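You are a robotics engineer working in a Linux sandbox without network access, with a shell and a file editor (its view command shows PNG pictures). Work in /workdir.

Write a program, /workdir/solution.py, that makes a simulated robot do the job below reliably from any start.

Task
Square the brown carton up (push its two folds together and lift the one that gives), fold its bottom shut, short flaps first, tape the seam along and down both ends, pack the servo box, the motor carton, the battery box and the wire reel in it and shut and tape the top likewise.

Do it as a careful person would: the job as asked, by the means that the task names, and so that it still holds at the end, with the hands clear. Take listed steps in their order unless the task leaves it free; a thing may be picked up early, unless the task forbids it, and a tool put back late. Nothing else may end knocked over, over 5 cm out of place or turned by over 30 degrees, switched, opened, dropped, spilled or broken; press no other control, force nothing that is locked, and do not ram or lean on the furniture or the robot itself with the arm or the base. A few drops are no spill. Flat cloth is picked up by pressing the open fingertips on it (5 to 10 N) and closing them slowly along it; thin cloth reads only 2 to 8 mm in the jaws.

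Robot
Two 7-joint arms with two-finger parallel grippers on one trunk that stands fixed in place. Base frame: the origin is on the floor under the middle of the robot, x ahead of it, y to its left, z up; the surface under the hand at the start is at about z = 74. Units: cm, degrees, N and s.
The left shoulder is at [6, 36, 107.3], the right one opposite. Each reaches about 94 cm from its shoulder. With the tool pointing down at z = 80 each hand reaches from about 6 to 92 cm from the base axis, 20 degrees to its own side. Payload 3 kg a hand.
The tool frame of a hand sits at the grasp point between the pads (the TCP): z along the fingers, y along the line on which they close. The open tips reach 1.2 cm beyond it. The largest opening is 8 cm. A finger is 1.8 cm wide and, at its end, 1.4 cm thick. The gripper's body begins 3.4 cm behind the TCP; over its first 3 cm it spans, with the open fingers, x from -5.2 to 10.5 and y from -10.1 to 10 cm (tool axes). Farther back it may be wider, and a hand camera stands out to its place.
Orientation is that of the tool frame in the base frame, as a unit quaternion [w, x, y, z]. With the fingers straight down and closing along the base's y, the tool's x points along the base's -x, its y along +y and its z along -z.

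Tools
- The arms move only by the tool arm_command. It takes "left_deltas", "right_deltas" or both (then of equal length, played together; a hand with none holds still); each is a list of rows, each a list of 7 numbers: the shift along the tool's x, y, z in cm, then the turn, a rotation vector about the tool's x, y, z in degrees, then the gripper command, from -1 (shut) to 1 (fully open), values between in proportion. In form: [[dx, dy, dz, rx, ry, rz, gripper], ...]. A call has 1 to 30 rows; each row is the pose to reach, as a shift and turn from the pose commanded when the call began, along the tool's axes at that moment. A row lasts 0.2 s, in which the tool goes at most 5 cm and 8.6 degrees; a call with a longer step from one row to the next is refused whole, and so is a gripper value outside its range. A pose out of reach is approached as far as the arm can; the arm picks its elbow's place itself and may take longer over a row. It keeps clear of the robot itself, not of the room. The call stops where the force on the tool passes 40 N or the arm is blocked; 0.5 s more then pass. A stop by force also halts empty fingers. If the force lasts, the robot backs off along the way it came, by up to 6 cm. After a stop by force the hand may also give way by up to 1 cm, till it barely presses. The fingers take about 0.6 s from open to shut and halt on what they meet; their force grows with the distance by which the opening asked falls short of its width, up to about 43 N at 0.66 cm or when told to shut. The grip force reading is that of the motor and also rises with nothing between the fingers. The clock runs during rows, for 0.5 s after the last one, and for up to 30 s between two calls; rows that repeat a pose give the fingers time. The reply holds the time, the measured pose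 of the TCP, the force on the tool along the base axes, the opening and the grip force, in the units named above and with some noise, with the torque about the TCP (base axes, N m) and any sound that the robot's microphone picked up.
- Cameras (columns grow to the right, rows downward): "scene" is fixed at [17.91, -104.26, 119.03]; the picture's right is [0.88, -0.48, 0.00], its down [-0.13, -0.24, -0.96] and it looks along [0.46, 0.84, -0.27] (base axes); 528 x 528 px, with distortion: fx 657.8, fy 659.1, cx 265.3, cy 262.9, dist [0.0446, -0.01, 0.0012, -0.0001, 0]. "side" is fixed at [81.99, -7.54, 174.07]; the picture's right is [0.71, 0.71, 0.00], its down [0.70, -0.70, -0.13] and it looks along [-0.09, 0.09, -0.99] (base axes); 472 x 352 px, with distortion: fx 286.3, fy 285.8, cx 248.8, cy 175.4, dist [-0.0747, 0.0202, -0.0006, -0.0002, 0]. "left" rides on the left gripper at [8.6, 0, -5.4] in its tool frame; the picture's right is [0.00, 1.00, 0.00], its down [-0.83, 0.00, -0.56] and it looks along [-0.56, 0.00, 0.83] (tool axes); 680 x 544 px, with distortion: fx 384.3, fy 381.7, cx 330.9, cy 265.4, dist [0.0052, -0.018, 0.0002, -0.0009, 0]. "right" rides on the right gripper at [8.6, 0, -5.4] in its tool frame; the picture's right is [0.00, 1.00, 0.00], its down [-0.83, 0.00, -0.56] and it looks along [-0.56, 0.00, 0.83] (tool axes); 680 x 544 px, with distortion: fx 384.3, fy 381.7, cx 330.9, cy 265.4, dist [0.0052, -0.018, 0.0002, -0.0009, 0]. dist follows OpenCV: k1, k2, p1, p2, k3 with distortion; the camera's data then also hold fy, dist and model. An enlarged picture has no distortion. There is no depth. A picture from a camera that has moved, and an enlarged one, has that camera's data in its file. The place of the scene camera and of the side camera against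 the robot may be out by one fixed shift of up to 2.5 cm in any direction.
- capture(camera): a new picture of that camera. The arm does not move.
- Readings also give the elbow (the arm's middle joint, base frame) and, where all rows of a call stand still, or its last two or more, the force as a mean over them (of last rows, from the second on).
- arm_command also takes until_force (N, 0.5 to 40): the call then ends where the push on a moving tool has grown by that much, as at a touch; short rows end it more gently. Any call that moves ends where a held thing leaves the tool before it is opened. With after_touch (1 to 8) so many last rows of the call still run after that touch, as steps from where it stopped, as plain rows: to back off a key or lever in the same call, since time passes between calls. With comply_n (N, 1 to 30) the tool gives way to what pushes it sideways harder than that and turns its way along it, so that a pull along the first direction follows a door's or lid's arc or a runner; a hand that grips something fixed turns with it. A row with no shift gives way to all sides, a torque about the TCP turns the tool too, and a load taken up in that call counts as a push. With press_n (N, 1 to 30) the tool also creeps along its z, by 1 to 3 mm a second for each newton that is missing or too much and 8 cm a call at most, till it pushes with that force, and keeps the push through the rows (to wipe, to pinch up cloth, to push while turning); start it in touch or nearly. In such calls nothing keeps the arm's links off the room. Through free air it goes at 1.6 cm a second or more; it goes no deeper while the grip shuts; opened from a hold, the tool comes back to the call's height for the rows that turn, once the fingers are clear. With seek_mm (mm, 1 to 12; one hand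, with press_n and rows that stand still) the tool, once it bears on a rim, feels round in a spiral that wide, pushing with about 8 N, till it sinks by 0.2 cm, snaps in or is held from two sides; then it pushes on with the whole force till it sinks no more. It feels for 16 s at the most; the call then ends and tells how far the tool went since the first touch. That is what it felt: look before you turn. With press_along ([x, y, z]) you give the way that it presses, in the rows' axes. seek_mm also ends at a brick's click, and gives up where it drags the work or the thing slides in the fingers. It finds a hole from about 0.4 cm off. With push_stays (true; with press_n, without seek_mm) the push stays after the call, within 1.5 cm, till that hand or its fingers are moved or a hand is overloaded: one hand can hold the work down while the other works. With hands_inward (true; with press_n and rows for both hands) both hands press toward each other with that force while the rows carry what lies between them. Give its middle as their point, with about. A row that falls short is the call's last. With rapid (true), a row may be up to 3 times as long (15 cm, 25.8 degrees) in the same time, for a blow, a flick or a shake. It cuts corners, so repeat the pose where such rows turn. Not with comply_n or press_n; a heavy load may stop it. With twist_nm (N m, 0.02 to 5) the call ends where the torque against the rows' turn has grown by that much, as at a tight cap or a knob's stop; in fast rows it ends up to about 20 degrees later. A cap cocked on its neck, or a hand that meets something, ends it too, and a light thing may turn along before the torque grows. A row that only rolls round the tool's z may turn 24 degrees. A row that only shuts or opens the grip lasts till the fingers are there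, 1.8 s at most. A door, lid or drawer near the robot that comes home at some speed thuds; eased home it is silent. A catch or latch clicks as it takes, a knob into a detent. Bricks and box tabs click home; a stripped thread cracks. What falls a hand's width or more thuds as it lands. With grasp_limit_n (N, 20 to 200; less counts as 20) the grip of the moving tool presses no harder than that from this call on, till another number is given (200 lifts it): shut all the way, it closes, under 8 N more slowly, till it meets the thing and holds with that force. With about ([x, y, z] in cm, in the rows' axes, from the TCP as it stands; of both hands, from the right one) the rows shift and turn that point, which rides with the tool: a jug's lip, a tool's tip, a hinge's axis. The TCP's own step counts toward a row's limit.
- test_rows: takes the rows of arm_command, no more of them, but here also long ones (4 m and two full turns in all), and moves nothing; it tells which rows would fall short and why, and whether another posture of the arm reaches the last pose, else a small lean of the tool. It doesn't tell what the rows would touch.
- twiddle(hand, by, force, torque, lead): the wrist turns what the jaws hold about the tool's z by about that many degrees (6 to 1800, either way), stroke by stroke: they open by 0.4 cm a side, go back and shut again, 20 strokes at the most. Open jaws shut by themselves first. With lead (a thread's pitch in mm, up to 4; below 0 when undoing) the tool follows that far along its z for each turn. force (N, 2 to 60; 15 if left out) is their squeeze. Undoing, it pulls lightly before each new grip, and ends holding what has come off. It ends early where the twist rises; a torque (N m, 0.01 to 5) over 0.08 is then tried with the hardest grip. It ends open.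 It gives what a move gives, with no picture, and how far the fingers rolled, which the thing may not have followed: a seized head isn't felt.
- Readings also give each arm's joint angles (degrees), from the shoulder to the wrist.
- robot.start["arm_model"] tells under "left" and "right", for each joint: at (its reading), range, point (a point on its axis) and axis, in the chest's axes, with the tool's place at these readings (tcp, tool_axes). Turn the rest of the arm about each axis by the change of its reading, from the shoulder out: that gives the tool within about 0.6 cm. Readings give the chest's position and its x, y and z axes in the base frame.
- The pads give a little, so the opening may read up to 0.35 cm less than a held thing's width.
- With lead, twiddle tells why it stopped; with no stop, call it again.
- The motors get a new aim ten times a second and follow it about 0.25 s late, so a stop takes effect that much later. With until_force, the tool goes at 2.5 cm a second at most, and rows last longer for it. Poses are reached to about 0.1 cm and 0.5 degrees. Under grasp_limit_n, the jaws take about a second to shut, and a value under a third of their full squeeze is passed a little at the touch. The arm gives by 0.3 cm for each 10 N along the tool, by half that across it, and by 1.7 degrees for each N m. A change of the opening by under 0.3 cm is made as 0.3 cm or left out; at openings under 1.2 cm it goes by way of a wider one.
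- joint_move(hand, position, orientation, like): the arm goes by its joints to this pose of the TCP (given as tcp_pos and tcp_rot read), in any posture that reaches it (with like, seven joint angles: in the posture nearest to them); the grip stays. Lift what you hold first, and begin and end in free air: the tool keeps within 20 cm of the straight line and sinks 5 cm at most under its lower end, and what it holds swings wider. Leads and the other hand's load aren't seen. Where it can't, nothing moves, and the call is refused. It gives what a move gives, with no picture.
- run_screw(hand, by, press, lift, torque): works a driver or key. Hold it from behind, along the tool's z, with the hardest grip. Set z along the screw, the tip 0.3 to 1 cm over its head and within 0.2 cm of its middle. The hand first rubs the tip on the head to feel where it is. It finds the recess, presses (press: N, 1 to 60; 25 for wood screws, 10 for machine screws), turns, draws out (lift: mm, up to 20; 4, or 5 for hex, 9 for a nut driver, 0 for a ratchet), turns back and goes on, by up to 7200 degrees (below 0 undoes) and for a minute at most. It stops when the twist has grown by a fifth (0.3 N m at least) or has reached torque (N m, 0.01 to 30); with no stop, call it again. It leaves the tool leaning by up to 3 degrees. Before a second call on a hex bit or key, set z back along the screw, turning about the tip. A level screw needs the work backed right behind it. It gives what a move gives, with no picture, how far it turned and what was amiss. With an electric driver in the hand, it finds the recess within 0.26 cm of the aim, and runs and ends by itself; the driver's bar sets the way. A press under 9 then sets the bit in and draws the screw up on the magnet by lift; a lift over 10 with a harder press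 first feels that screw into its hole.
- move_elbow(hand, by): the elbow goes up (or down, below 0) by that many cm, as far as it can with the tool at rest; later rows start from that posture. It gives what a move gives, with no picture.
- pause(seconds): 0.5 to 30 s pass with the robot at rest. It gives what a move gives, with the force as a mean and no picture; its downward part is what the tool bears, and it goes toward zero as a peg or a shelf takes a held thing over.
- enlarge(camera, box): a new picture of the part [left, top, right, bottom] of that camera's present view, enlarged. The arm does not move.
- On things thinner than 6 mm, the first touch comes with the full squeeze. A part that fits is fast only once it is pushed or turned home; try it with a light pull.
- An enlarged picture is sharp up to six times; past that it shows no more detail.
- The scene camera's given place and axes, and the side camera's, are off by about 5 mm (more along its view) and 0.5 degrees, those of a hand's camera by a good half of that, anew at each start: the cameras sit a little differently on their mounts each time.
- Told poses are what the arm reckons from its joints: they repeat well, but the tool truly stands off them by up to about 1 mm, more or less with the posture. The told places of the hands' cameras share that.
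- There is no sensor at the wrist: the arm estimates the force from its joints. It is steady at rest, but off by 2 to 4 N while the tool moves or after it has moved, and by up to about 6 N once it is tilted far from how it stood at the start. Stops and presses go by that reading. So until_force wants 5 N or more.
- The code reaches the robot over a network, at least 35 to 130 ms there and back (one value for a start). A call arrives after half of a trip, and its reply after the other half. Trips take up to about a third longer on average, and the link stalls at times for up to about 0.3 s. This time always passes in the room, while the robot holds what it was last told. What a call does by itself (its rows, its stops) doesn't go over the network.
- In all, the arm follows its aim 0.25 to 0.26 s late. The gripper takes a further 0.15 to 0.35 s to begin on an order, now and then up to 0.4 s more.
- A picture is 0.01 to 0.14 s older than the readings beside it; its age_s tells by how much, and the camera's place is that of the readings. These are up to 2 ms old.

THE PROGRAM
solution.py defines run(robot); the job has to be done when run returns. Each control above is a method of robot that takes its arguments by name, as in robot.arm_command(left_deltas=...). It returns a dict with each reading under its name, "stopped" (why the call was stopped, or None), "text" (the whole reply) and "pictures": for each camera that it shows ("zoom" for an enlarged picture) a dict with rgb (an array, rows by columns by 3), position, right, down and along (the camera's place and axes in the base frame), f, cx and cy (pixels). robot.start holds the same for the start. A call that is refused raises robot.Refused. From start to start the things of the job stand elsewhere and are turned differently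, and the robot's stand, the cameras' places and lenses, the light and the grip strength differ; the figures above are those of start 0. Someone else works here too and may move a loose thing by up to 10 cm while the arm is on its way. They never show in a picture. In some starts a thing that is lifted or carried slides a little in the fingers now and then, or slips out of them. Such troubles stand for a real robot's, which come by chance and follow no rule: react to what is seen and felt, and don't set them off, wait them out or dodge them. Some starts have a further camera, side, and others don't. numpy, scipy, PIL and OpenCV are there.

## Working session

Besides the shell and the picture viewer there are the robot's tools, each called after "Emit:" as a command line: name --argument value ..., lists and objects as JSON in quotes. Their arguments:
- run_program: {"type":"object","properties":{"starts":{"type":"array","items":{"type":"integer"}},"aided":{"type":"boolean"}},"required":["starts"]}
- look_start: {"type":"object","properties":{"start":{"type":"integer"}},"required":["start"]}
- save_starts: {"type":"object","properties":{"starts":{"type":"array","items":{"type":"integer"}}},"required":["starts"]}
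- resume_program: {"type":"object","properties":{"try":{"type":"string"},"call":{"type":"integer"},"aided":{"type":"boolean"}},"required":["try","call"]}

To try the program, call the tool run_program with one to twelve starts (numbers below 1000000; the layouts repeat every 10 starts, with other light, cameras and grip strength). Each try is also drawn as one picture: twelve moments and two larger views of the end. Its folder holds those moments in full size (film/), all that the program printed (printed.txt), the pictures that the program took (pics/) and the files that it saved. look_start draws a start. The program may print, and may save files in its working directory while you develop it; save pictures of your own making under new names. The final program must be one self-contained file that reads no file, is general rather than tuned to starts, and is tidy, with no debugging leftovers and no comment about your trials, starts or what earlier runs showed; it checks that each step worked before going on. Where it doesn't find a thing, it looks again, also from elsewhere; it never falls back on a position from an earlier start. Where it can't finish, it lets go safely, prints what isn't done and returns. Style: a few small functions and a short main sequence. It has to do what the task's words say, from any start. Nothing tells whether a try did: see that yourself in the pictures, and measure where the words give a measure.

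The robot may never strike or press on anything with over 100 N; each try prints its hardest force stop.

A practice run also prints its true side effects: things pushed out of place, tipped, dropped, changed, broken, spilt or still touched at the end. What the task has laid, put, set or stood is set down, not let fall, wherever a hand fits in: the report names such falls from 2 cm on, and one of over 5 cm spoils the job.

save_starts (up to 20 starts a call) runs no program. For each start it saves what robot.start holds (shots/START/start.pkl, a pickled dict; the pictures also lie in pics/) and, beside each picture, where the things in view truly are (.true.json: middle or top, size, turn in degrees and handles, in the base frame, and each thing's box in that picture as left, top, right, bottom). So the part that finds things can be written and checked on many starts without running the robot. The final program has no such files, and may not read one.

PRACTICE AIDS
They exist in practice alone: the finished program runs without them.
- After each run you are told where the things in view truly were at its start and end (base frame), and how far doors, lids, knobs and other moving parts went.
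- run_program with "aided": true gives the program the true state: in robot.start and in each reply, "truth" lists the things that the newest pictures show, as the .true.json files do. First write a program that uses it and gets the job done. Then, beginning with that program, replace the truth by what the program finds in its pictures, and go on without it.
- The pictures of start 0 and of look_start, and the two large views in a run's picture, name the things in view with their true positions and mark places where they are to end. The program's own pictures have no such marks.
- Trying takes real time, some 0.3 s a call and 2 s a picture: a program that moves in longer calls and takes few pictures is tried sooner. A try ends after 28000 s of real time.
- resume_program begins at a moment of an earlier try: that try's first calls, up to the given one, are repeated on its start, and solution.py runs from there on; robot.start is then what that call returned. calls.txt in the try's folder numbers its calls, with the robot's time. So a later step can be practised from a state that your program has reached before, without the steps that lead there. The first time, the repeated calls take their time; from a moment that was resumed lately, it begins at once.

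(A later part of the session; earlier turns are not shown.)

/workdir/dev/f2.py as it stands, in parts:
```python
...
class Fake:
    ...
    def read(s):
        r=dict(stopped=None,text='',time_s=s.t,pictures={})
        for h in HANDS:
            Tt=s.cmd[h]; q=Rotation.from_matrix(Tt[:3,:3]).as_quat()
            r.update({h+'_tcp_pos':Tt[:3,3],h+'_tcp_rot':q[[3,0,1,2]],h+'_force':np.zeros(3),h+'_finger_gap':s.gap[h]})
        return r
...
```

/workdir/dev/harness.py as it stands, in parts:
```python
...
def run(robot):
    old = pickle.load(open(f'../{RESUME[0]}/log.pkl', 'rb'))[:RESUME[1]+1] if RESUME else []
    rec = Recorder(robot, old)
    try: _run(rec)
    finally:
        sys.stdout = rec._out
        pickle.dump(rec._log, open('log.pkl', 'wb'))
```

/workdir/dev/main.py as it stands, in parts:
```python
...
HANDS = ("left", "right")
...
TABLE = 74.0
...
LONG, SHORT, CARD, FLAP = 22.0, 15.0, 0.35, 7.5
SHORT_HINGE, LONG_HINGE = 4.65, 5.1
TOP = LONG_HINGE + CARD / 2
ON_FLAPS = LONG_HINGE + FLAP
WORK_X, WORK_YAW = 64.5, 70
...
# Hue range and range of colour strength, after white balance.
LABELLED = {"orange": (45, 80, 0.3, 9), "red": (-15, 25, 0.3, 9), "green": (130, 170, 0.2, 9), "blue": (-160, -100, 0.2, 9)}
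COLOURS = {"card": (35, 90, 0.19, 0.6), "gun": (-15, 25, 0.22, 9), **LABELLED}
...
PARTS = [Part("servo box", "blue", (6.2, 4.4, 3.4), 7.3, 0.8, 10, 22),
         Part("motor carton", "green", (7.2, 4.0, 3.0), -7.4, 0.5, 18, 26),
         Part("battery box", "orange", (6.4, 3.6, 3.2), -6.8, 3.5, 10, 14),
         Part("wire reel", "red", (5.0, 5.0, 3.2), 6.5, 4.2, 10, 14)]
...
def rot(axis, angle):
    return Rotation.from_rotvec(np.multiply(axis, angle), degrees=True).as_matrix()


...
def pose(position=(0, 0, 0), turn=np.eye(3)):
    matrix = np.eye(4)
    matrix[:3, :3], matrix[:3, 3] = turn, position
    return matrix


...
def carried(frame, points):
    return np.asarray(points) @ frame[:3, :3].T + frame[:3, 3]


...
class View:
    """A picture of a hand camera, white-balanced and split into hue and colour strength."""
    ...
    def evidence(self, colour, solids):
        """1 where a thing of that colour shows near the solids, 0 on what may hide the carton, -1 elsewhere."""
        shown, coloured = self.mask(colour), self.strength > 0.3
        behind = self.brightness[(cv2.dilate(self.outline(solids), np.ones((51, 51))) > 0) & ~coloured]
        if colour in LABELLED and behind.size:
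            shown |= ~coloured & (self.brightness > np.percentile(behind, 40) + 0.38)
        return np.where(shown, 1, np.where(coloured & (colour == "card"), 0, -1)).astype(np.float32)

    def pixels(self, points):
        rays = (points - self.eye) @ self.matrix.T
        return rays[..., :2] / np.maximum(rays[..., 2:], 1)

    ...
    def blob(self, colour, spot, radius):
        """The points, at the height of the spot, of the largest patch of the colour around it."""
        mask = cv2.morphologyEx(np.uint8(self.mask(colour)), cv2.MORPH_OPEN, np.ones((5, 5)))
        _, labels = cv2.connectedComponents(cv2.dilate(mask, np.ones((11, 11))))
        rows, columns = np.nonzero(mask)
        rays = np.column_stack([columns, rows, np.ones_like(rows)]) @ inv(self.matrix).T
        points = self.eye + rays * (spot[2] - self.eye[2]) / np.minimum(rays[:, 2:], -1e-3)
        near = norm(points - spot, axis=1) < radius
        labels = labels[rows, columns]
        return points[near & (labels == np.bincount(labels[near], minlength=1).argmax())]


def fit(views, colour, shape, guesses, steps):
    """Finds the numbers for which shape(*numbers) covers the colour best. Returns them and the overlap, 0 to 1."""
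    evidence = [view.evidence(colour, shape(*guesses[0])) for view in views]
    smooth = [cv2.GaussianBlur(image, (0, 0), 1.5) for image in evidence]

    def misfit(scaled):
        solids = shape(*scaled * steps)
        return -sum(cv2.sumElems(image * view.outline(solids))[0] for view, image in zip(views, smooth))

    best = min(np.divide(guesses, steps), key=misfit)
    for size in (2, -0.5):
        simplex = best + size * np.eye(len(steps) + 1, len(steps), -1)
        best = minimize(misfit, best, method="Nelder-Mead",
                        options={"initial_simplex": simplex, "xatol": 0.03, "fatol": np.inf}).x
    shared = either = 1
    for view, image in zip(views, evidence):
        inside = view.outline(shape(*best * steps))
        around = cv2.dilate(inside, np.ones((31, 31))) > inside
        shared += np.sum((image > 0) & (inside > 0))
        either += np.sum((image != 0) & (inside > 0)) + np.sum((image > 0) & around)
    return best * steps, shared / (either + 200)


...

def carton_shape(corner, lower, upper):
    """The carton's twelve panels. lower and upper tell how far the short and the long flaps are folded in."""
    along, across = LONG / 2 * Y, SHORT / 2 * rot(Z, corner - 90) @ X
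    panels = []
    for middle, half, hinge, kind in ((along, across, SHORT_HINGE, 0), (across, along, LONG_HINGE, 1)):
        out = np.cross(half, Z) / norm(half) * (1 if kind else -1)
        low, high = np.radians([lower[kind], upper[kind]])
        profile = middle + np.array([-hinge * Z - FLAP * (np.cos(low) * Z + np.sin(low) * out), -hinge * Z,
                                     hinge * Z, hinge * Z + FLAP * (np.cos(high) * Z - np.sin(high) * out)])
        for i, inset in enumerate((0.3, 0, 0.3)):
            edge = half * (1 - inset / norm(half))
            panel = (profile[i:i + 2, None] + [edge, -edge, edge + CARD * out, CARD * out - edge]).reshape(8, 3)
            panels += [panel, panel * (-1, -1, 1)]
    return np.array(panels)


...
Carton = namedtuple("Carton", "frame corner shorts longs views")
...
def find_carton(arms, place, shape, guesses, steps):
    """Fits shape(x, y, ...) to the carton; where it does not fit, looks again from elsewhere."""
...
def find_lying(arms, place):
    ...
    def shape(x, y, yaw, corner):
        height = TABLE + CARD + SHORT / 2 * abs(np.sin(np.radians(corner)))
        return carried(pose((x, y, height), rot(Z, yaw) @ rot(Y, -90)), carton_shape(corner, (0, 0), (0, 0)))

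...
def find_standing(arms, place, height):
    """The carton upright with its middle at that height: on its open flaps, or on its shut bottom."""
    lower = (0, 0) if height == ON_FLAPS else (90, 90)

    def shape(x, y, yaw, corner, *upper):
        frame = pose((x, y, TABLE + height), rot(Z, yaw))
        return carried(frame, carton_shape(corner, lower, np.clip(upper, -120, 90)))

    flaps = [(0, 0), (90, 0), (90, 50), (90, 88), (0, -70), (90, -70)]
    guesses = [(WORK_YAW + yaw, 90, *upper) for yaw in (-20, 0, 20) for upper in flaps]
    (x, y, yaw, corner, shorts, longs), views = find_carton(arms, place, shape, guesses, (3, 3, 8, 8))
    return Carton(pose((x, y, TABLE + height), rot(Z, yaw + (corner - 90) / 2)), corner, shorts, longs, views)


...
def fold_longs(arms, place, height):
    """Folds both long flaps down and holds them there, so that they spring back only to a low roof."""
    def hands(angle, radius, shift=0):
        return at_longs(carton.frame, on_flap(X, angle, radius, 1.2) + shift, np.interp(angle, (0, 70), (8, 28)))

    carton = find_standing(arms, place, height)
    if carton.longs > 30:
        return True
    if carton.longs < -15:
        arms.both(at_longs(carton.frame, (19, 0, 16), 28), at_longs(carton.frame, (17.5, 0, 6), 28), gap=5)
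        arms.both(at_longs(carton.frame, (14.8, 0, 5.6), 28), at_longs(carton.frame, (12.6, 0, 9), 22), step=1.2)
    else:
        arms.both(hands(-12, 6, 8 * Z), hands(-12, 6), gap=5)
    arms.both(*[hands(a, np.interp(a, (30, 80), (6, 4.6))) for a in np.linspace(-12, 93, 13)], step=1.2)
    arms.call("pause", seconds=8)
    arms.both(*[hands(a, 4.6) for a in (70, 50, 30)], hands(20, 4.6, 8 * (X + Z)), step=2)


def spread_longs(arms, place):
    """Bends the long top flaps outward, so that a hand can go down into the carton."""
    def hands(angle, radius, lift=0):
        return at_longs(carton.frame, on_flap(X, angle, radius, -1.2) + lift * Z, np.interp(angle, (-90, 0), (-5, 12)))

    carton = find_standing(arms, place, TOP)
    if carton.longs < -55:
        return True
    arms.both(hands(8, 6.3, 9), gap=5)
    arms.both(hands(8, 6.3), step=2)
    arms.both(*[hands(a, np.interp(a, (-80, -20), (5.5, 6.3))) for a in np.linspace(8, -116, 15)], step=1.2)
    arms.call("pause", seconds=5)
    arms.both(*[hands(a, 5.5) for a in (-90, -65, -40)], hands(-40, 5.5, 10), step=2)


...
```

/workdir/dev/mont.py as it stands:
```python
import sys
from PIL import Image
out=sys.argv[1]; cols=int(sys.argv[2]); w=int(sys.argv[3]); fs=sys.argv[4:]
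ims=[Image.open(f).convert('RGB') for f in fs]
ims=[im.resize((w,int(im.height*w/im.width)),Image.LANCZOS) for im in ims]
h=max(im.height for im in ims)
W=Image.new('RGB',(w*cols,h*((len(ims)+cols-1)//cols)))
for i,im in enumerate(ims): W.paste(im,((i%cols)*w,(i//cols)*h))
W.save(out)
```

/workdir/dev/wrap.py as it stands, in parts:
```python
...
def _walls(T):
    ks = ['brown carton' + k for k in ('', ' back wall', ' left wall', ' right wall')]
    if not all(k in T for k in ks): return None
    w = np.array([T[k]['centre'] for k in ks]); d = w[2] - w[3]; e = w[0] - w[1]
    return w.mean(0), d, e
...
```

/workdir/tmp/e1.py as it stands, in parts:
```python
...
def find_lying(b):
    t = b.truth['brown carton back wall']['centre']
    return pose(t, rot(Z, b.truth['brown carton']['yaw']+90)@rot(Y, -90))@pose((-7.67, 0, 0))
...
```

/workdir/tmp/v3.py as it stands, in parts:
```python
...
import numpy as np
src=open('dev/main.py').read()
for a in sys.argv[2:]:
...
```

View /workdir/runs/039_start7/film.png

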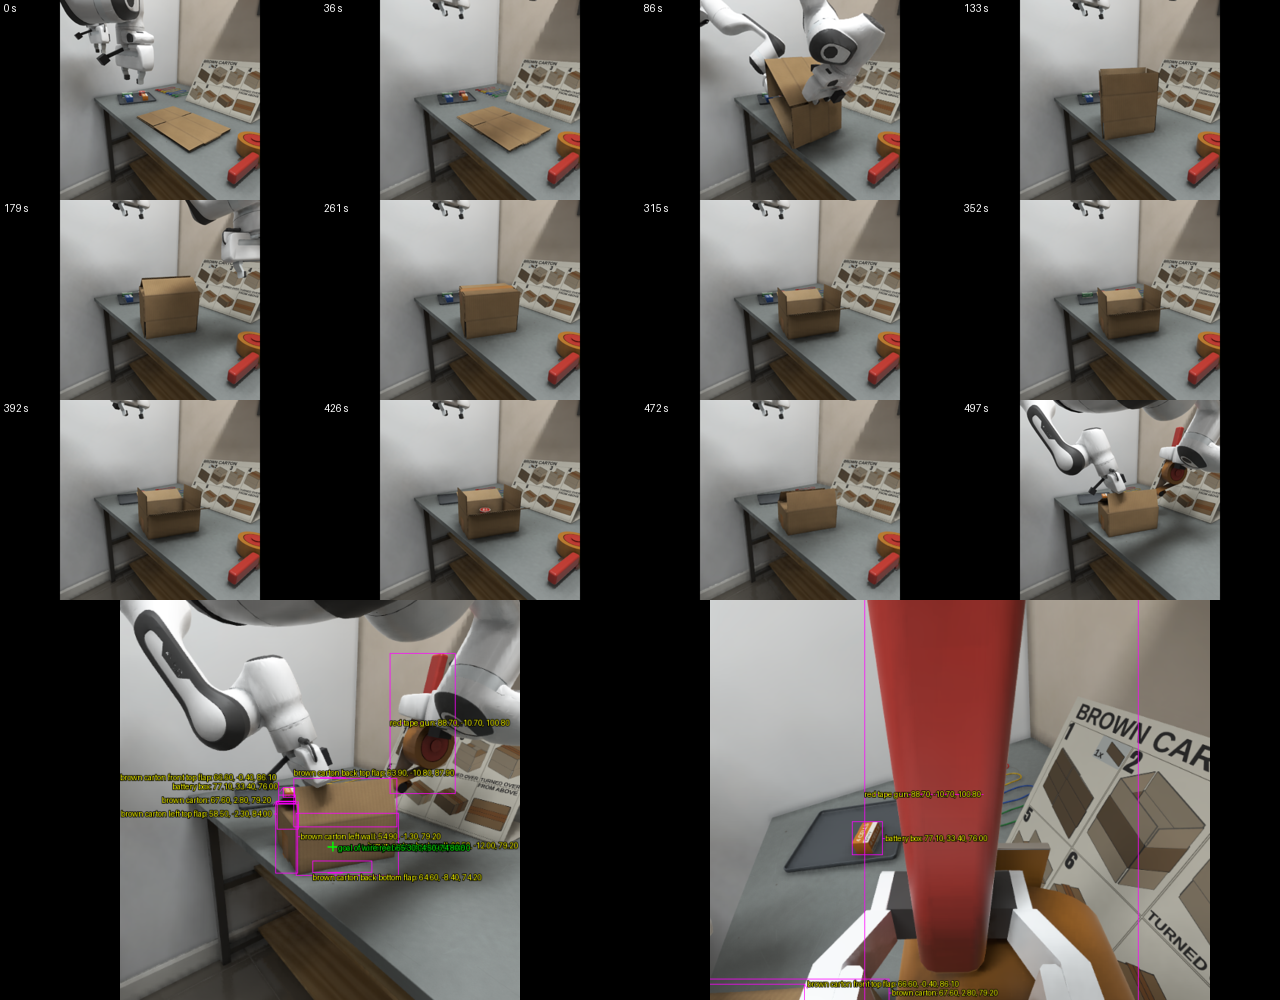

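```bash
cd /workdir && python3 dev/mont.py tmp/m.png 1 1360 runs/039_start7/fit0{24,43,52}.jpg && sed -n 255,265p runs/039_start7/printed.txt | cut -c1-200
```

```text
== fold the long top flaps
  fit51 card [ 65.16  -6.43  69.93  93.07  97.48 -66.1 ] overlap 0.917 (0.3s)
  #285 t451 fold_longs:519  l[70.7 10.3 85.6] F[-1  1 -1] g4.9 r[ 59.6 -23.2  85.6] F[2 1 2] g4.99
  #286 t453 fold_longs:520  l[69.2  5.7 88.5] F[-1  0 -1] g4.9 r[ 61.1 -18.5  88.5] F[ 0 -1  1] g4.99
  #287 t456 fold_longs:523  l[66.2 -3.4 85.9] F[-1  2  3] g4.87 r[64.2 -9.4 86.5] F[-2  2 19] g5.02
  #288 t465 fold_longs:524 pause l[66.2 -3.4 85.9] F[0 2 3] g4.87 r[64.2 -9.3 86.5] F[-2  2 18] g5.02
  #289 t467 fold_longs:525  l[70.   8.1 97.4] F[-1 -1  0] g4.9 r[ 60.3 -21.   97.3] F[0 1 0] g4.99
  #290 t469 rest:305  l[ 59.7  11.6 121.4] F[-1  0  0] g8.0 r[ 59.8 -23.6 121.3] F[0 2 1] g8.0
  #291 t471 rest:307 joint_move l[ 59.8  11.6 121.3] F[0 0 1] g8.0
  #292 t472 rest:307 joint_move r[ 59.8 -23.6 121.3] F[1 1 1] g8.0
  fit52 card [66.34 -3.46 71.46 92.94 93.07 90.32] overlap 0.891 (0.3s)
```

View /workdir/tmp/m.png

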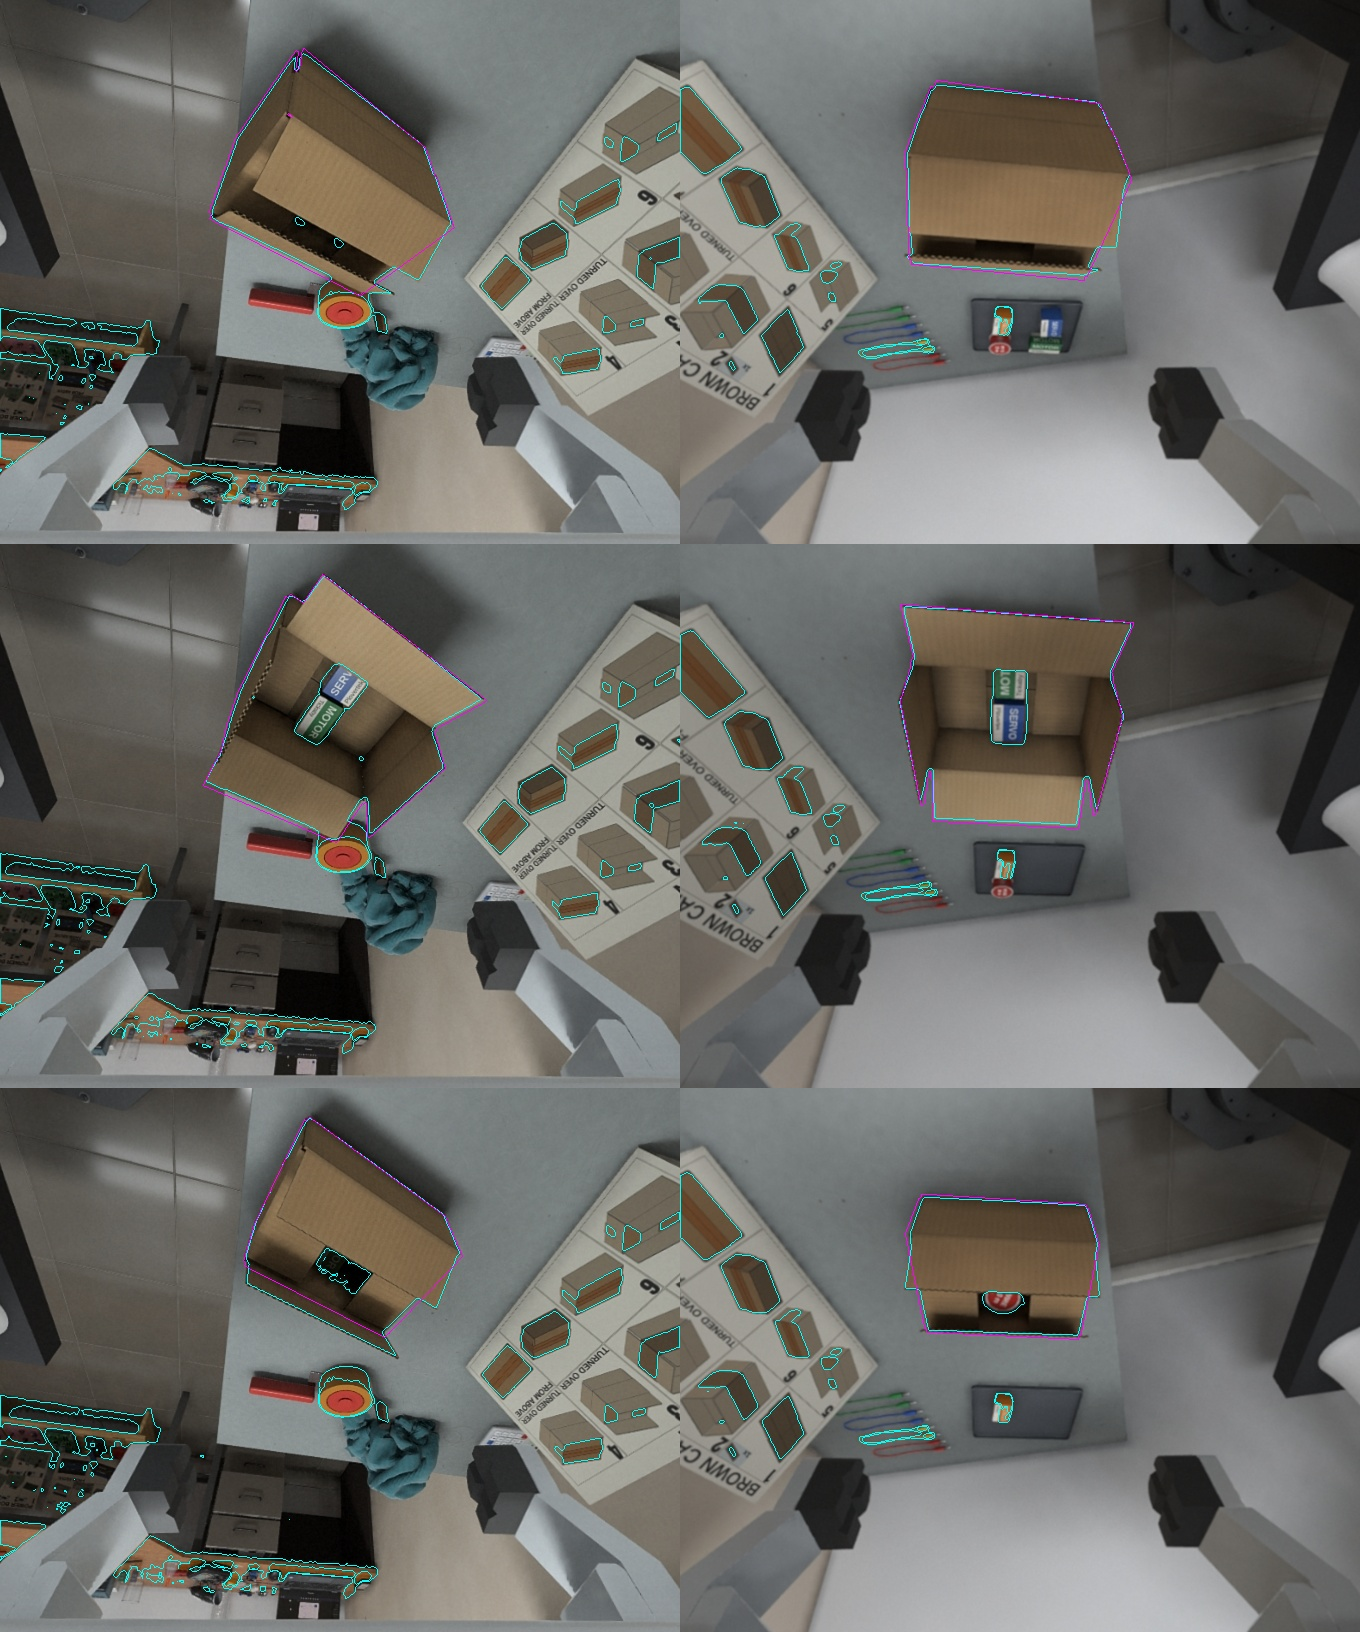

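```bash
cd /workdir && python3 dev/mont.py tmp/m.png 3 520 runs/039_start7/fit0{36,41,47}.jpg && sed -n '186,199p;207,220p;230,243p' runs/039_start7/printed.txt | grep -v rest: | cut -c1-130
```

```text
   ERR servo box [-0.09 -0.06  0.  ] yaw -0.4
  #202 t322 pack:667  l[66.9 36.8 81.6] F[-1  0  1] g6.6
  #203 t325 pack:668  l[66.8 36.8 77.5] F[-1  0  1] g6.6
  #204 t327 pack:669  l[66.9 36.8 77.5] F[-1 -1  1] g4.37
  #205 t328 pack:671  l[66.8 36.8 87.4] F[ 0 -1 -1] g4.37
  fit36 blue [ -0.71   2.29 -11.38] overlap 0.645 (0.1s)
  #207 t333 pack:681  l[65.3 -4.5 96.6] F[-1 -1  0] g4.37
  #208 t340 pack:682  l[65.9 -2.8 82.6] F[0 0 0] g4.37
  #209 t343 pack:683  l[65.9 -2.7 78.1] F[0 0 2] g4.37 stopped=stopped in row 2 (left hand): the force on the tool changed by as m
  #210 t344 pack:684  l[65.9 -2.7 78.1] F[0 0 2] g5.86
  #211 t346 pack:685  l[65.3 -4.6 96.4] F[ 0 -1  0] g5.86
   ERR motor carton [-0.02  0.02  0.  ] yaw -1.0
  #226 t359 pack:667  l[69.9 45.  81.1] F[-1 -2  0] g6.2
  #227 t361 pack:668  l[69.9 45.  77.2] F[ 0 -1  0] g6.2
  #228 t364 pack:669  l[69.9 45.  77.2] F[ 0 -1  0] g3.91
  #229 t365 pack:671  l[69.9 45.  87.1] F[-1 -2 -2] g3.91
  fit41 green [ -0.51   1.95 -22.76] overlap 0.647 (0.1s)
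  #231 t371 pack:681  l[64.4 -7.5 95.6] F[-1  0 -2] g3.91
  #232 t377 pack:682  l[63.7 -9.5 81.7] F[ 0  1 -1] g3.91
  #233 t380 pack:683  l[63.7 -9.5 77.6] F[-1  1  1] g3.91 stopped=stopped in row 2 (left hand): the force on the tool changed by a
  #234 t381 pack:684  l[63.7 -9.5 77.5] F[-2  1  0] g5.42
  #235 t384 pack:685  l[64.3 -7.5 95.7] F[ 0  1 -2] g5.42
   ERR wire reel [ 0.05 -0.06  0.  ] yaw -52.7
  #253 t399 pack:667  l[80.1 42.  81.3] F[-1  0  0] g7.22
  #254 t401 pack:668  l[80.1 41.9 77.3] F[-1 -2  1] g7.22
  #255 t403 pack:669  l[80.1 41.9 77.3] F[ 0 -2  1] g4.93
  #256 t404 pack:671  l[80.  41.9 87.2] F[-1 -1 -2] g4.93
  fit47 red [-1.13  2.53 -7.97] overlap 0.813 (0.0s)
  #258 t408 pack:681  l[65.4 -4.4 99.3] F[-1 -1 -2] g4.93
  #259 t414 pack:682  l[66.  -2.6 85.3] F[-1 -1  1] g4.93
  #260 t417 pack:683  l[66.  -2.6 80.8] F[-1 -1  3] g4.93
  #261 t418 pack:684  l[66.  -2.6 80.7] F[-1 -1  2] g6.42
  #262 t421 pack:685  l[65.3 -4.5 99.3] F[ 0 -1  1] g6.42
```

View /workdir/tmp/m.png

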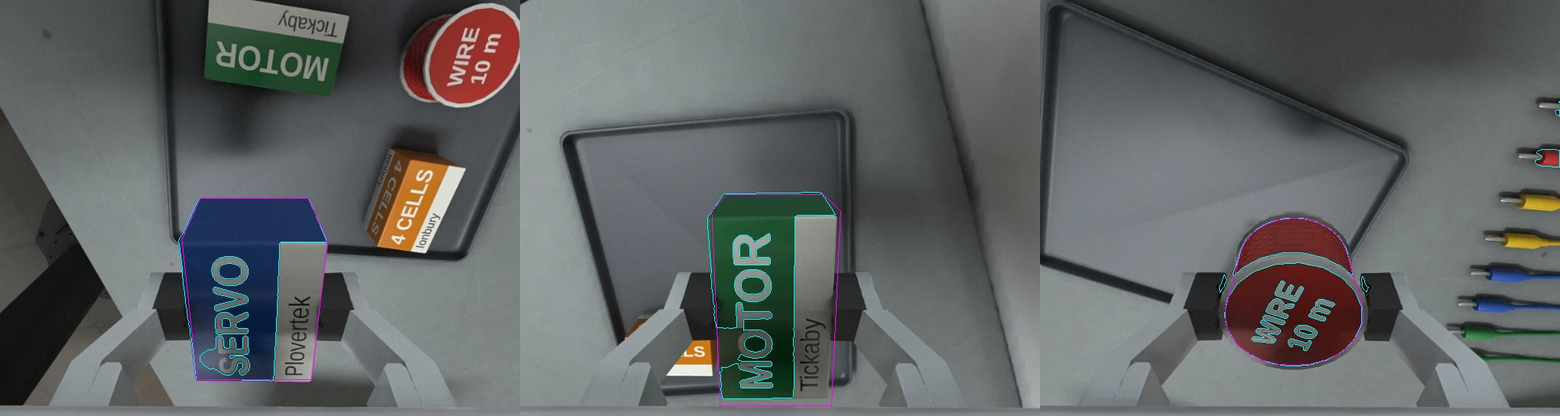

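```bash
cd /workdir && python3 - <<'E'
p='dev/main.py'; s=open(p).read()
def rep(a,b,n=1):
    global s
    assert s.count(a)>=1,a
    s=s.replace(a,b)
rep('''    along, across = LONG / 2 * Y, SHORT / 2 * rot(Z, corner - 90) @ X
    panels = []
    for middle, half, hinge, kind in ((along, across, SHORT_HINGE, 0), (across, along, LONG_HINGE, 1)):
        out = np.cross(half, Z) / norm(half) * (1 if kind else -1)
        low, high = np.radians([lower[kind], upper[kind]])
        profile = middle + np.array([-hinge * Z - FLAP * (np.cos(low) * Z + np.sin(low) * out), -hinge * Z,
                                     hinge * Z, hinge * Z + FLAP * (np.cos(high) * Z - np.sin(high) * out)])
        for i, inset in enumerate((0.3, 0, 0.3)):
            edge = half * (1 - inset / norm(half))
            panel = (profile[i:i + 2, None] + [edge, -edge, edge + CARD * out, CARD * out - edge]).reshape(8, 3)
            panels += [panel, panel * (-1, -1, 1)]
    return np.array(panels)
''','''    along, across = LONG / 2 * Y, SHORT / 2 * rot(Z, corner - 90) @ X
    walls = [(along, -across, SHORT_HINGE, shorts), (-along, across, SHORT_HINGE, shorts),
             (across, along, LONG_HINGE, left), (-across, -along, LONG_HINGE, right)]
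    panels, low = [], np.radians(lower)
    for middle, edge, hinge, high in walls:
        out, high = np.cross(edge, Z) / norm(edge), np.radians(high)
        profile = middle + np.array([-hinge * Z - FLAP * (np.cos(low) * Z + np.sin(low) * out), -hinge * Z,
                                     hinge * Z, hinge * Z + FLAP * (np.cos(high) * Z - np.sin(high) * out)])
        corners = profile[:, None] + [edge, -edge, edge + CARD * out, CARD * out - edge]
        panels += [corners[i:i + 2].reshape(8, 3) for i in range(3)]
    return np.array(panels)
''')
rep('''def carton_shape(corner, lower, upper):
    """The carton's twelve panels. lower and upper tell how far the short and the long flaps are folded in."""''',
'''def carton_shape(corner, lower=0, shorts=0, left=0, right=0):
    """The carton's twelve panels, given the angle of its corners and how far the lower and the upper flaps are folded in."""''')
rep("carton_shape(corner, (0, 0), (0, 0))","carton_shape(corner)")
rep('''    lower = (0, 0) if height == ON_FLAPS else (90, 90)

    def shape(x, y, yaw, corner, *upper):
        frame = pose((x, y, TABLE + height), rot(Z, yaw))
        return carried(frame, carton_shape(corner, lower, np.clip(upper, -120, 90)))

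    flaps = [(0, 0), (90, 0), (90, 50), (90, 88), (0, -70), (90, -70)]
    guesses = [(WORK_YAW + yaw, 90, *upper) for yaw in (-20, 0, 20) for upper in flaps]
    (x, y, yaw, corner, shorts, longs), views = find_carton(arms, place, shape, guesses, (3, 3, 8, 8))
    return Carton(pose((x, y, TABLE + height), rot(Z, yaw + (corner - 90) / 2)), corner, shorts, longs, views)
''','''    def shape(x, y, yaw, corner, *upper):
        frame = pose((x, y, TABLE + height), rot(Z, yaw))
        return carried(frame, carton_shape(corner, 0 if height == ON_FLAPS else 90, *np.minimum(upper, 90)))

    flaps = [(0, 0), (80, 0), (80, 50), (0, -65), (80, -65)]
    guesses = [(WORK_YAW + yaw, 90, shorts, longs, longs) for yaw in (-20, 0, 20) for shorts, longs in flaps]
    (x, y, yaw, corner, shorts, *longs), views = find_carton(arms, place, shape, guesses, (3, 3, 8, 8, 8))
    return Carton(pose((x, y, TABLE + height), rot(Z, yaw)), corner, shorts, longs, views)
''')
rep('''    best = min(np.divide(guesses, steps), key=misfit)
    for size in (2, -0.5):
        simplex''','''    best = min(np.divide(guesses, steps), key=misfit)
    for size in (2, -1, 0.5):
        for axis in np.eye(len(steps)):
            best = min((best + jump * axis for jump in (0, -1, 1, -3, 3, -6, 6)), key=misfit)
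        simplex''')
rep("shown |= ~coloured & (self.brightness","shown |= (self.brightness")
rep("shown |= (self.brightness > np.percentile(behind, 40) + 0.38)","shown |= self.brightness > np.percentile(behind, 40) + 0.38")
rep('"orange": (45, 80, 0.3, 9)','"orange": (45, 80, 0.6, 9)')
rep('''    if carton.longs > 30:
        return True
    if carton.longs < -15:''','''    if min(carton.longs) > 35:
        return True
    if min(carton.longs) < -15:''')
rep("if carton.longs < -55:","if max(carton.longs) < -55:")
open(p,'w').write(s)
E
python3 tmp/v3.py parts | cut -c1-200
cat > tmp/v4.py <<'E'
# offline: redo all carton fits of a run from its log
import sys,pickle,re
import numpy as np
src=open('dev/main.py').read()
for a in sys.argv[2:]:
    o,n=a.split('=>'); assert o in src,o; src=src.replace(o,n)
exec(src); np.set_printoptions(precision=1,suppress=True,linewidth=200)
log=pickle.load(open(sys.argv[1]+'/log.pkl','rb'))
def rest(*a): pass
class A:
    def view(s,h): return View(log[s.i+HANDS.index(h)][2]['pictures'][h])
_fit=fit
def fit(*a):
    r=_fit(*a); print(r[0],round(r[1],3),end=' '); return r
last=None
for i in range(len(log)-2):
    if [(l[0],l[1].get('camera')) for l in log[i:i+2]]==[('capture','left'),('capture','right')] and log[i-1][0]=='joint_move':
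        T={t['name']:t for t in log[i+2][2].get('truth',[])}
        t=T.get('brown carton') or T.get('brown carton back wall')
        if not t or t['centre'][2]<78 or abs(t['centre'][2]-86.6)>.5 and abs(t['centre'][2]-79.2)>.5: continue
        a=A(); a.i=i; print(i,end=' ')
        try: c=find_standing(a,np.array([64.5,-6,74]),ON_FLAPS if t['centre'][2]>83 else TOP)
        except Stuck: pass
        k='bottom' if t['centre'][2]>83 else 'top'
        print('| yaw',t['yaw']+90,{n.split()[2][0]:v.get('angle',v.get('turned_to')) for n,v in T.items() if k+' flap' in n}, [len(v.blob('orange',np.array([63.5,-9.5,80.7]),6)) for v in c.views])
E
python3 - <<'E'
import pickle
log=pickle.load(open('/workdir/runs/039_start7/log.pkl','rb'))
print([t for t in log[-12][2].get('truth',[]) if 'flap' in t['name']][:1], [ (i,l[0]) for i,l in enumerate(log)][280:287])
for l in log[::-1]:
    if l[1].get('camera')=='scene': print([t for t in l[2]['truth'] if 'flap' in t['name']][:1]); break
E
```

```text
20  0.03 -0.02  0.2 0.89 |-0.04  0.07  0.6 0.86 |-0.03 -0.01  0.0 0.80 |-0.03 -0.04 -0.6 0.86 | 0.08 -0.11  0.4 0.82 | 0.06  0.21  1.0 0.57 | 0.09  0.02  0.0 0.93 |-0.00  0.10  0.0 0.93
21 -0.09 -0.19 -0.5 0.94 |-0.08 -0.19 -0.6 0.95 |-0.24  0.04 -0.5 0.91 |-0.28 -0.15  0.1 0.92 | 0.03 -0.27 -0.8 0.85 | 0.17 -0.16  0.4 0.86 | 0.00 -0.20  0.0 0.93 | 0.11 -0.14  0.0 0.93
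22 -0.01  0.03  0.3 0.97 | 0.00  0.01  0.0 0.96 |-0.06  0.03  0.2 0.96 |-0.08  0.20  0.6 0.88 | 0.02 -0.18  0.4 0.91 |-0.31 -0.11 -0.1 0.89 |-0.05 -0.01  0.0 0.97 |-0.18 -0.04  0.0 0.92
23  0.18 -0.11  0.5 0.95 | 0.18 -0.01  1.1 0.86 |-0.21 -0.23  0.2 0.85 |-0.18 -0.25 -0.3 0.90 | 0.22 -0.16  0.3 0.82 | 0.19  0.17  0.8 0.54 | 0.26 -0.20  0.0 0.97 | 0.19 -0.10  0.0 0.92
24  0.08  0.11  0.4 0.89 | 0.08  0.21 -0.4 0.88 |-0.05 -0.02 -0.4 0.84 | 0.03  0.05 -0.2 0.89 | 0.13  0.03  0.3 0.89 | 0.05  0.31  0.3 0.72 | 0.13  0.09  0.0 0.89 | 0.04  0.19  0.0 0.92
25  0.28 -0.14 -0.5 0.96 | 0.28 -0.12 -0.2 0.95 |-0.16 -0.24 -0.4 0.96 |-0.14 -0.05  0.3 0.88 | 0.33 -0.12 -0.9 0.93 | 0.11 -0.15 -0.5 0.88 | 0.25 -0.20  0.0 0.96 | 0.20 -0.15  0.0 0.92
26  0.01 -0.04  0.3 0.71 | 0.08 -0.14  1.1 0.92 | 0.01 -0.19  1.5 0.78 | 0.04 -0.20  0.6 0.93 | 0.10 -0.16  0.9 0.78 | 0.10 -0.28  0.6 0.89 | 0.17 -0.05  0.0 0.92 | 0.19 -0.16  0.0 0.93
27 -0.16  0.23 -0.3 0.95 |-0.13  0.21 -0.4 0.96 | 0.18  0.25  0.0 0.93 | 0.17  0.33 -1.3 0.88 |-0.24  0.18  0.1 0.96 |-0.39  0.08  1.4 0.86 |-0.24  0.25  0.0 0.96 |-0.37  0.14  0.0 0.92
28  0.39  0.11 -0.2 0.91 | 0.35 -0.04 -0.6 0.89 | 0.14 -0.31 -0.6 0.81 | 0.11 -0.32 -1.1 0.88 | 0.37  0.10 -0.6 0.84 | 0.29  0.36 -0.3 0.64 | 0.30  0.16  0.0 0.93 | 0.30  0.19  0.0 0.94
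29  0.33 -0.01  0.2 0.93 | 0.34  0.12  0.1 0.88 |-0.04 -0.30  0.1 0.90 | 0.03 -0.35 -0.4 0.94 | 0.27 -0.16 -0.1 0.83 | 0.18  0.39  2.8 0.67 | 0.27 -0.02  0.0 0.97 | 0.22  0.07  0.0 0.92
[{'name': 'brown carton front top flap', 'centre': [67.5, 1.7, 87.1], 'handles': [[66.8, -0.3, 89.2]], 'moves': 'turns', 'axis': [0.95, -0.32, 0.0], 'pivot': [68.3, 4.2, 84.3], 'now': 43.6, 'shut_open': [90.0, 0.0]}] [(280, 'capture'), (281, 'capture'), (282, 'capture'), (283, 'capture'), (284, 'capture'), (285, 'arm_command'), (286, 'arm_command')]
[{'name': 'brown carton back top flap', 'centre': [64.3, -9.4, 87.9], 'handles': [[64.6, -8.6, 90.8]], 'moves': 'turns', 'axis': [-0.95, 0.32, 0.0], 'pivot': [63.9, -10.5, 84.3], 'now': 17.8, 'shut_open': [90.0, 0.0]}]
```

```bash
cd /workdir && python3 - <<'E'
p='dev/main.py'; s=open(p).read()
def rep(a,b,n=1):
    global s
    assert s.count(a)>=1,a
    s=s.replace(a,b)
rep('"orange": (45, 80, 0.6, 9)','"orange": (45, 80, 0.3, 9)')
rep('''        mask = cv2.morphologyEx(np.uint8(self.mask(colour)), cv2.MORPH_OPEN, np.ones((5, 5)))
''','''        mask = self.mask(colour) if colour == "card" else self.mask(colour) & ~self.mask("card")
        mask = cv2.morphologyEx(np.uint8(mask), cv2.MORPH_OPEN, np.ones((3, 3)))
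''')
open(p,'w').write(s)
E
sed -i "s/v.get('angle',v.get('turned_to'))/v['now']/" tmp/v4.py; python3 tmp/v4.py runs/039_start7
python3 - <<'E'
import pickle,numpy as np
exec(open('/workdir/dev/main.py').read())
for s in range(20,30):
    T,out=pickle.load(open(f'/workdir/runs/038_start{s}/views.pkl','rb'))
    v=View([o for o in out if o['name']=='parts'][0]['pic']); r=[]
    for p in PARTS:
        b=v.blob(p.colour,np.array([74,32,76]),22.5); r.append((len(b),round(norm(b.mean(0)-T[p.name]['centre']),1)))
    print(s,r,[len(View(o['pic']).blob('orange',np.array(T['battery box']['centre']),11)) for o in out if o['name']=='battery box'])
E
```

```text
83 [64.4 -5.9 69.5 83.7  3.7  4.6  5.5] 0.96 | yaw 250.0 {'b': -0.6, 'f': 0.1, 'r': 0.0, 'l': 0.0} [0, 0]
96 [64.7 -5.9 69.2 89.2 87.2  2.3  3.8] 0.945 | yaw 249.0 {'b': -1.4, 'f': -1.4, 'r': 92.7, 'l': 87.9} [0, 0]
109 [64.7 -5.8 67.4 88.8 92.8 68.2 67.9] 0.941 | yaw 248.0 {'b': 52.7, 'f': 52.7, 'r': 90.3, 'l': 88.8} [0, 0]
159 [ 64.8  -5.8  67.9  89.1  93.1 105.8  99.5] 0.94 | yaw 249.0 {'b': 90.2, 'f': 90.3, 'r': 90.3, 'l': 90.0} [288, 0]
177 [64.8 -6.1 69.1 93.5  3.4  6.3  5. ] 0.96 | yaw 69.0 {'b': -0.2, 'f': 1.2, 'l': -0.0, 'r': -0.0} [0, 0]
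191 [ 64.7  -6.2  70.7  93.1   3.3 -68.5 -64.8] 0.943 | yaw 70.0 {'b': -66.6, 'l': -0.0, 'f': -66.7, 'r': -0.0} [0, 0]
215 [ 64.7  -6.4  70.2  93.2   3.4 -69.7 -63.3] 0.921 | yaw 70.0 {'b': -66.5, 'l': -0.0, 'f': -66.6, 'r': -0.0} [0, 0]
239 [ 64.7  -6.4  70.4  93.4   3.3 -69.4 -63.8] 0.906 | yaw 70.0 {'b': -66.4, 'l': -0.0, 'f': -66.5, 'r': -0.0} [0, 0]
266 [ 64.7  -6.4  70.6  93.3   3.4 -69.6 -63.2] 0.911 | yaw 70.0 {'b': -66.4, 'l': -0.0, 'f': -66.5, 'r': -0.0} [0, 0]
279 [ 65.1  -6.6  70.   93.8  94.3 -69.5 -63.8] 0.909 | yaw 70.0 {'b': -66.2, 'f': -66.4, 'l': 88.8, 'r': 85.2} [0, 0]
293 [66.3 -3.4 71.2 93.4 93.9 54.7 22.5] 0.927 | yaw 72.0 {'f': 43.6, 'b': 17.8, 'l': 88.7, 'r': 86.9} [0, 0]
20 [(463, np.float64(2.5)), (225, np.float64(3.7)), (279, np.float64(1.0)), (1100, np.float64(0.4))] [4121, 904]
21 [(1583, np.float64(0.8)), (1323, np.float64(0.6)), (1013, np.float64(0.3)), (1169, np.float64(0.7))] [4282, 2198]
22 [(1222, np.float64(0.9)), (1470, np.float64(0.8)), (705, np.float64(0.4)), (1295, np.float64(0.2))] [4218, 2027]
23 [(1309, np.float64(0.8)), (1333, np.float64(0.8)), (907, np.float64(0.4)), (1549, np.float64(0.8))] [3919, 977]
24 [(1331, np.float64(1.3)), (1428, np.float64(0.6)), (965, np.float64(0.4)), (1576, np.float64(0.5))] [4204, 1589]
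25 [(1609, np.float64(1.0)), (1966, np.float64(0.2)), (1013, np.float64(0.6)), (1177, np.float64(0.3))] [4285, 2128]
26 [(1641, np.float64(1.0)), (1671, np.float64(0.5)), (641, np.float64(0.6)), (1200, np.float64(0.4))] [4763, 2908]
27 [(1704, np.float64(1.5)), (1929, np.float64(0.9)), (912, np.float64(0.9)), (1581, np.float64(0.3))] [4337, 2140]
28 [(1319, np.float64(1.2)), (500, np.float64(2.6)), (808, np.float64(0.7)), (1249, np.float64(0.2))] [4138, 1557]
29 [(1169, np.float64(1.1)), (988, np.float64(1.1)), (839, np.float64(0.5)), (1364, np.float64(0.4))] [3900, 1779]
```

```bash
cd /workdir && python3 - <<'E'
import pickle,numpy as np
exec(open('/workdir/dev/main.py').read())
log=pickle.load(open('runs/039_start7/log.pkl','rb'))
def und(picture):
    lens = np.array([[picture["f"], 0, picture["cx"]], [0, picture.get("fy", picture["f"]), picture["cy"]], [0, 0, 1]])
    return cv2.undistort(picture["rgb"], lens, np.array(picture.get("dist", np.zeros(5))))
i=109; T={t['name']:t for t in log[i+2][2]['truth']}
w=np.array([T['brown carton'+k]['centre'] for k in ('',' back wall',' left wall',' right wall')]); print(w.mean(0))
S=carried(pose(w.mean(0),rot(Z,68)),carton_shape(87.5,0,89,52.7,52.7)); ims=[]
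for k,(x0,y0) in enumerate(((190,30),(200,55))):
    pic=log[i+k][2]['pictures'][HANDS[k]]; v=View(pic); im=cv2.resize(und(pic)[y0:y0+270,x0:x0+280],None,fx=3,fy=3,interpolation=cv2.INTER_CUBIC)
    for s in S:
        cv2.polylines(im,[cv2.convexHull(np.int32(((v.pixels(s)-(x0,y0))*3+1)))],True,(255,0,255),1)
    ims.append(im)
cv2.imwrite('tmp/m.png',np.hstack(ims)[...,::-1])
E
```

```text
[64.575 -5.825 86.6  ]
```

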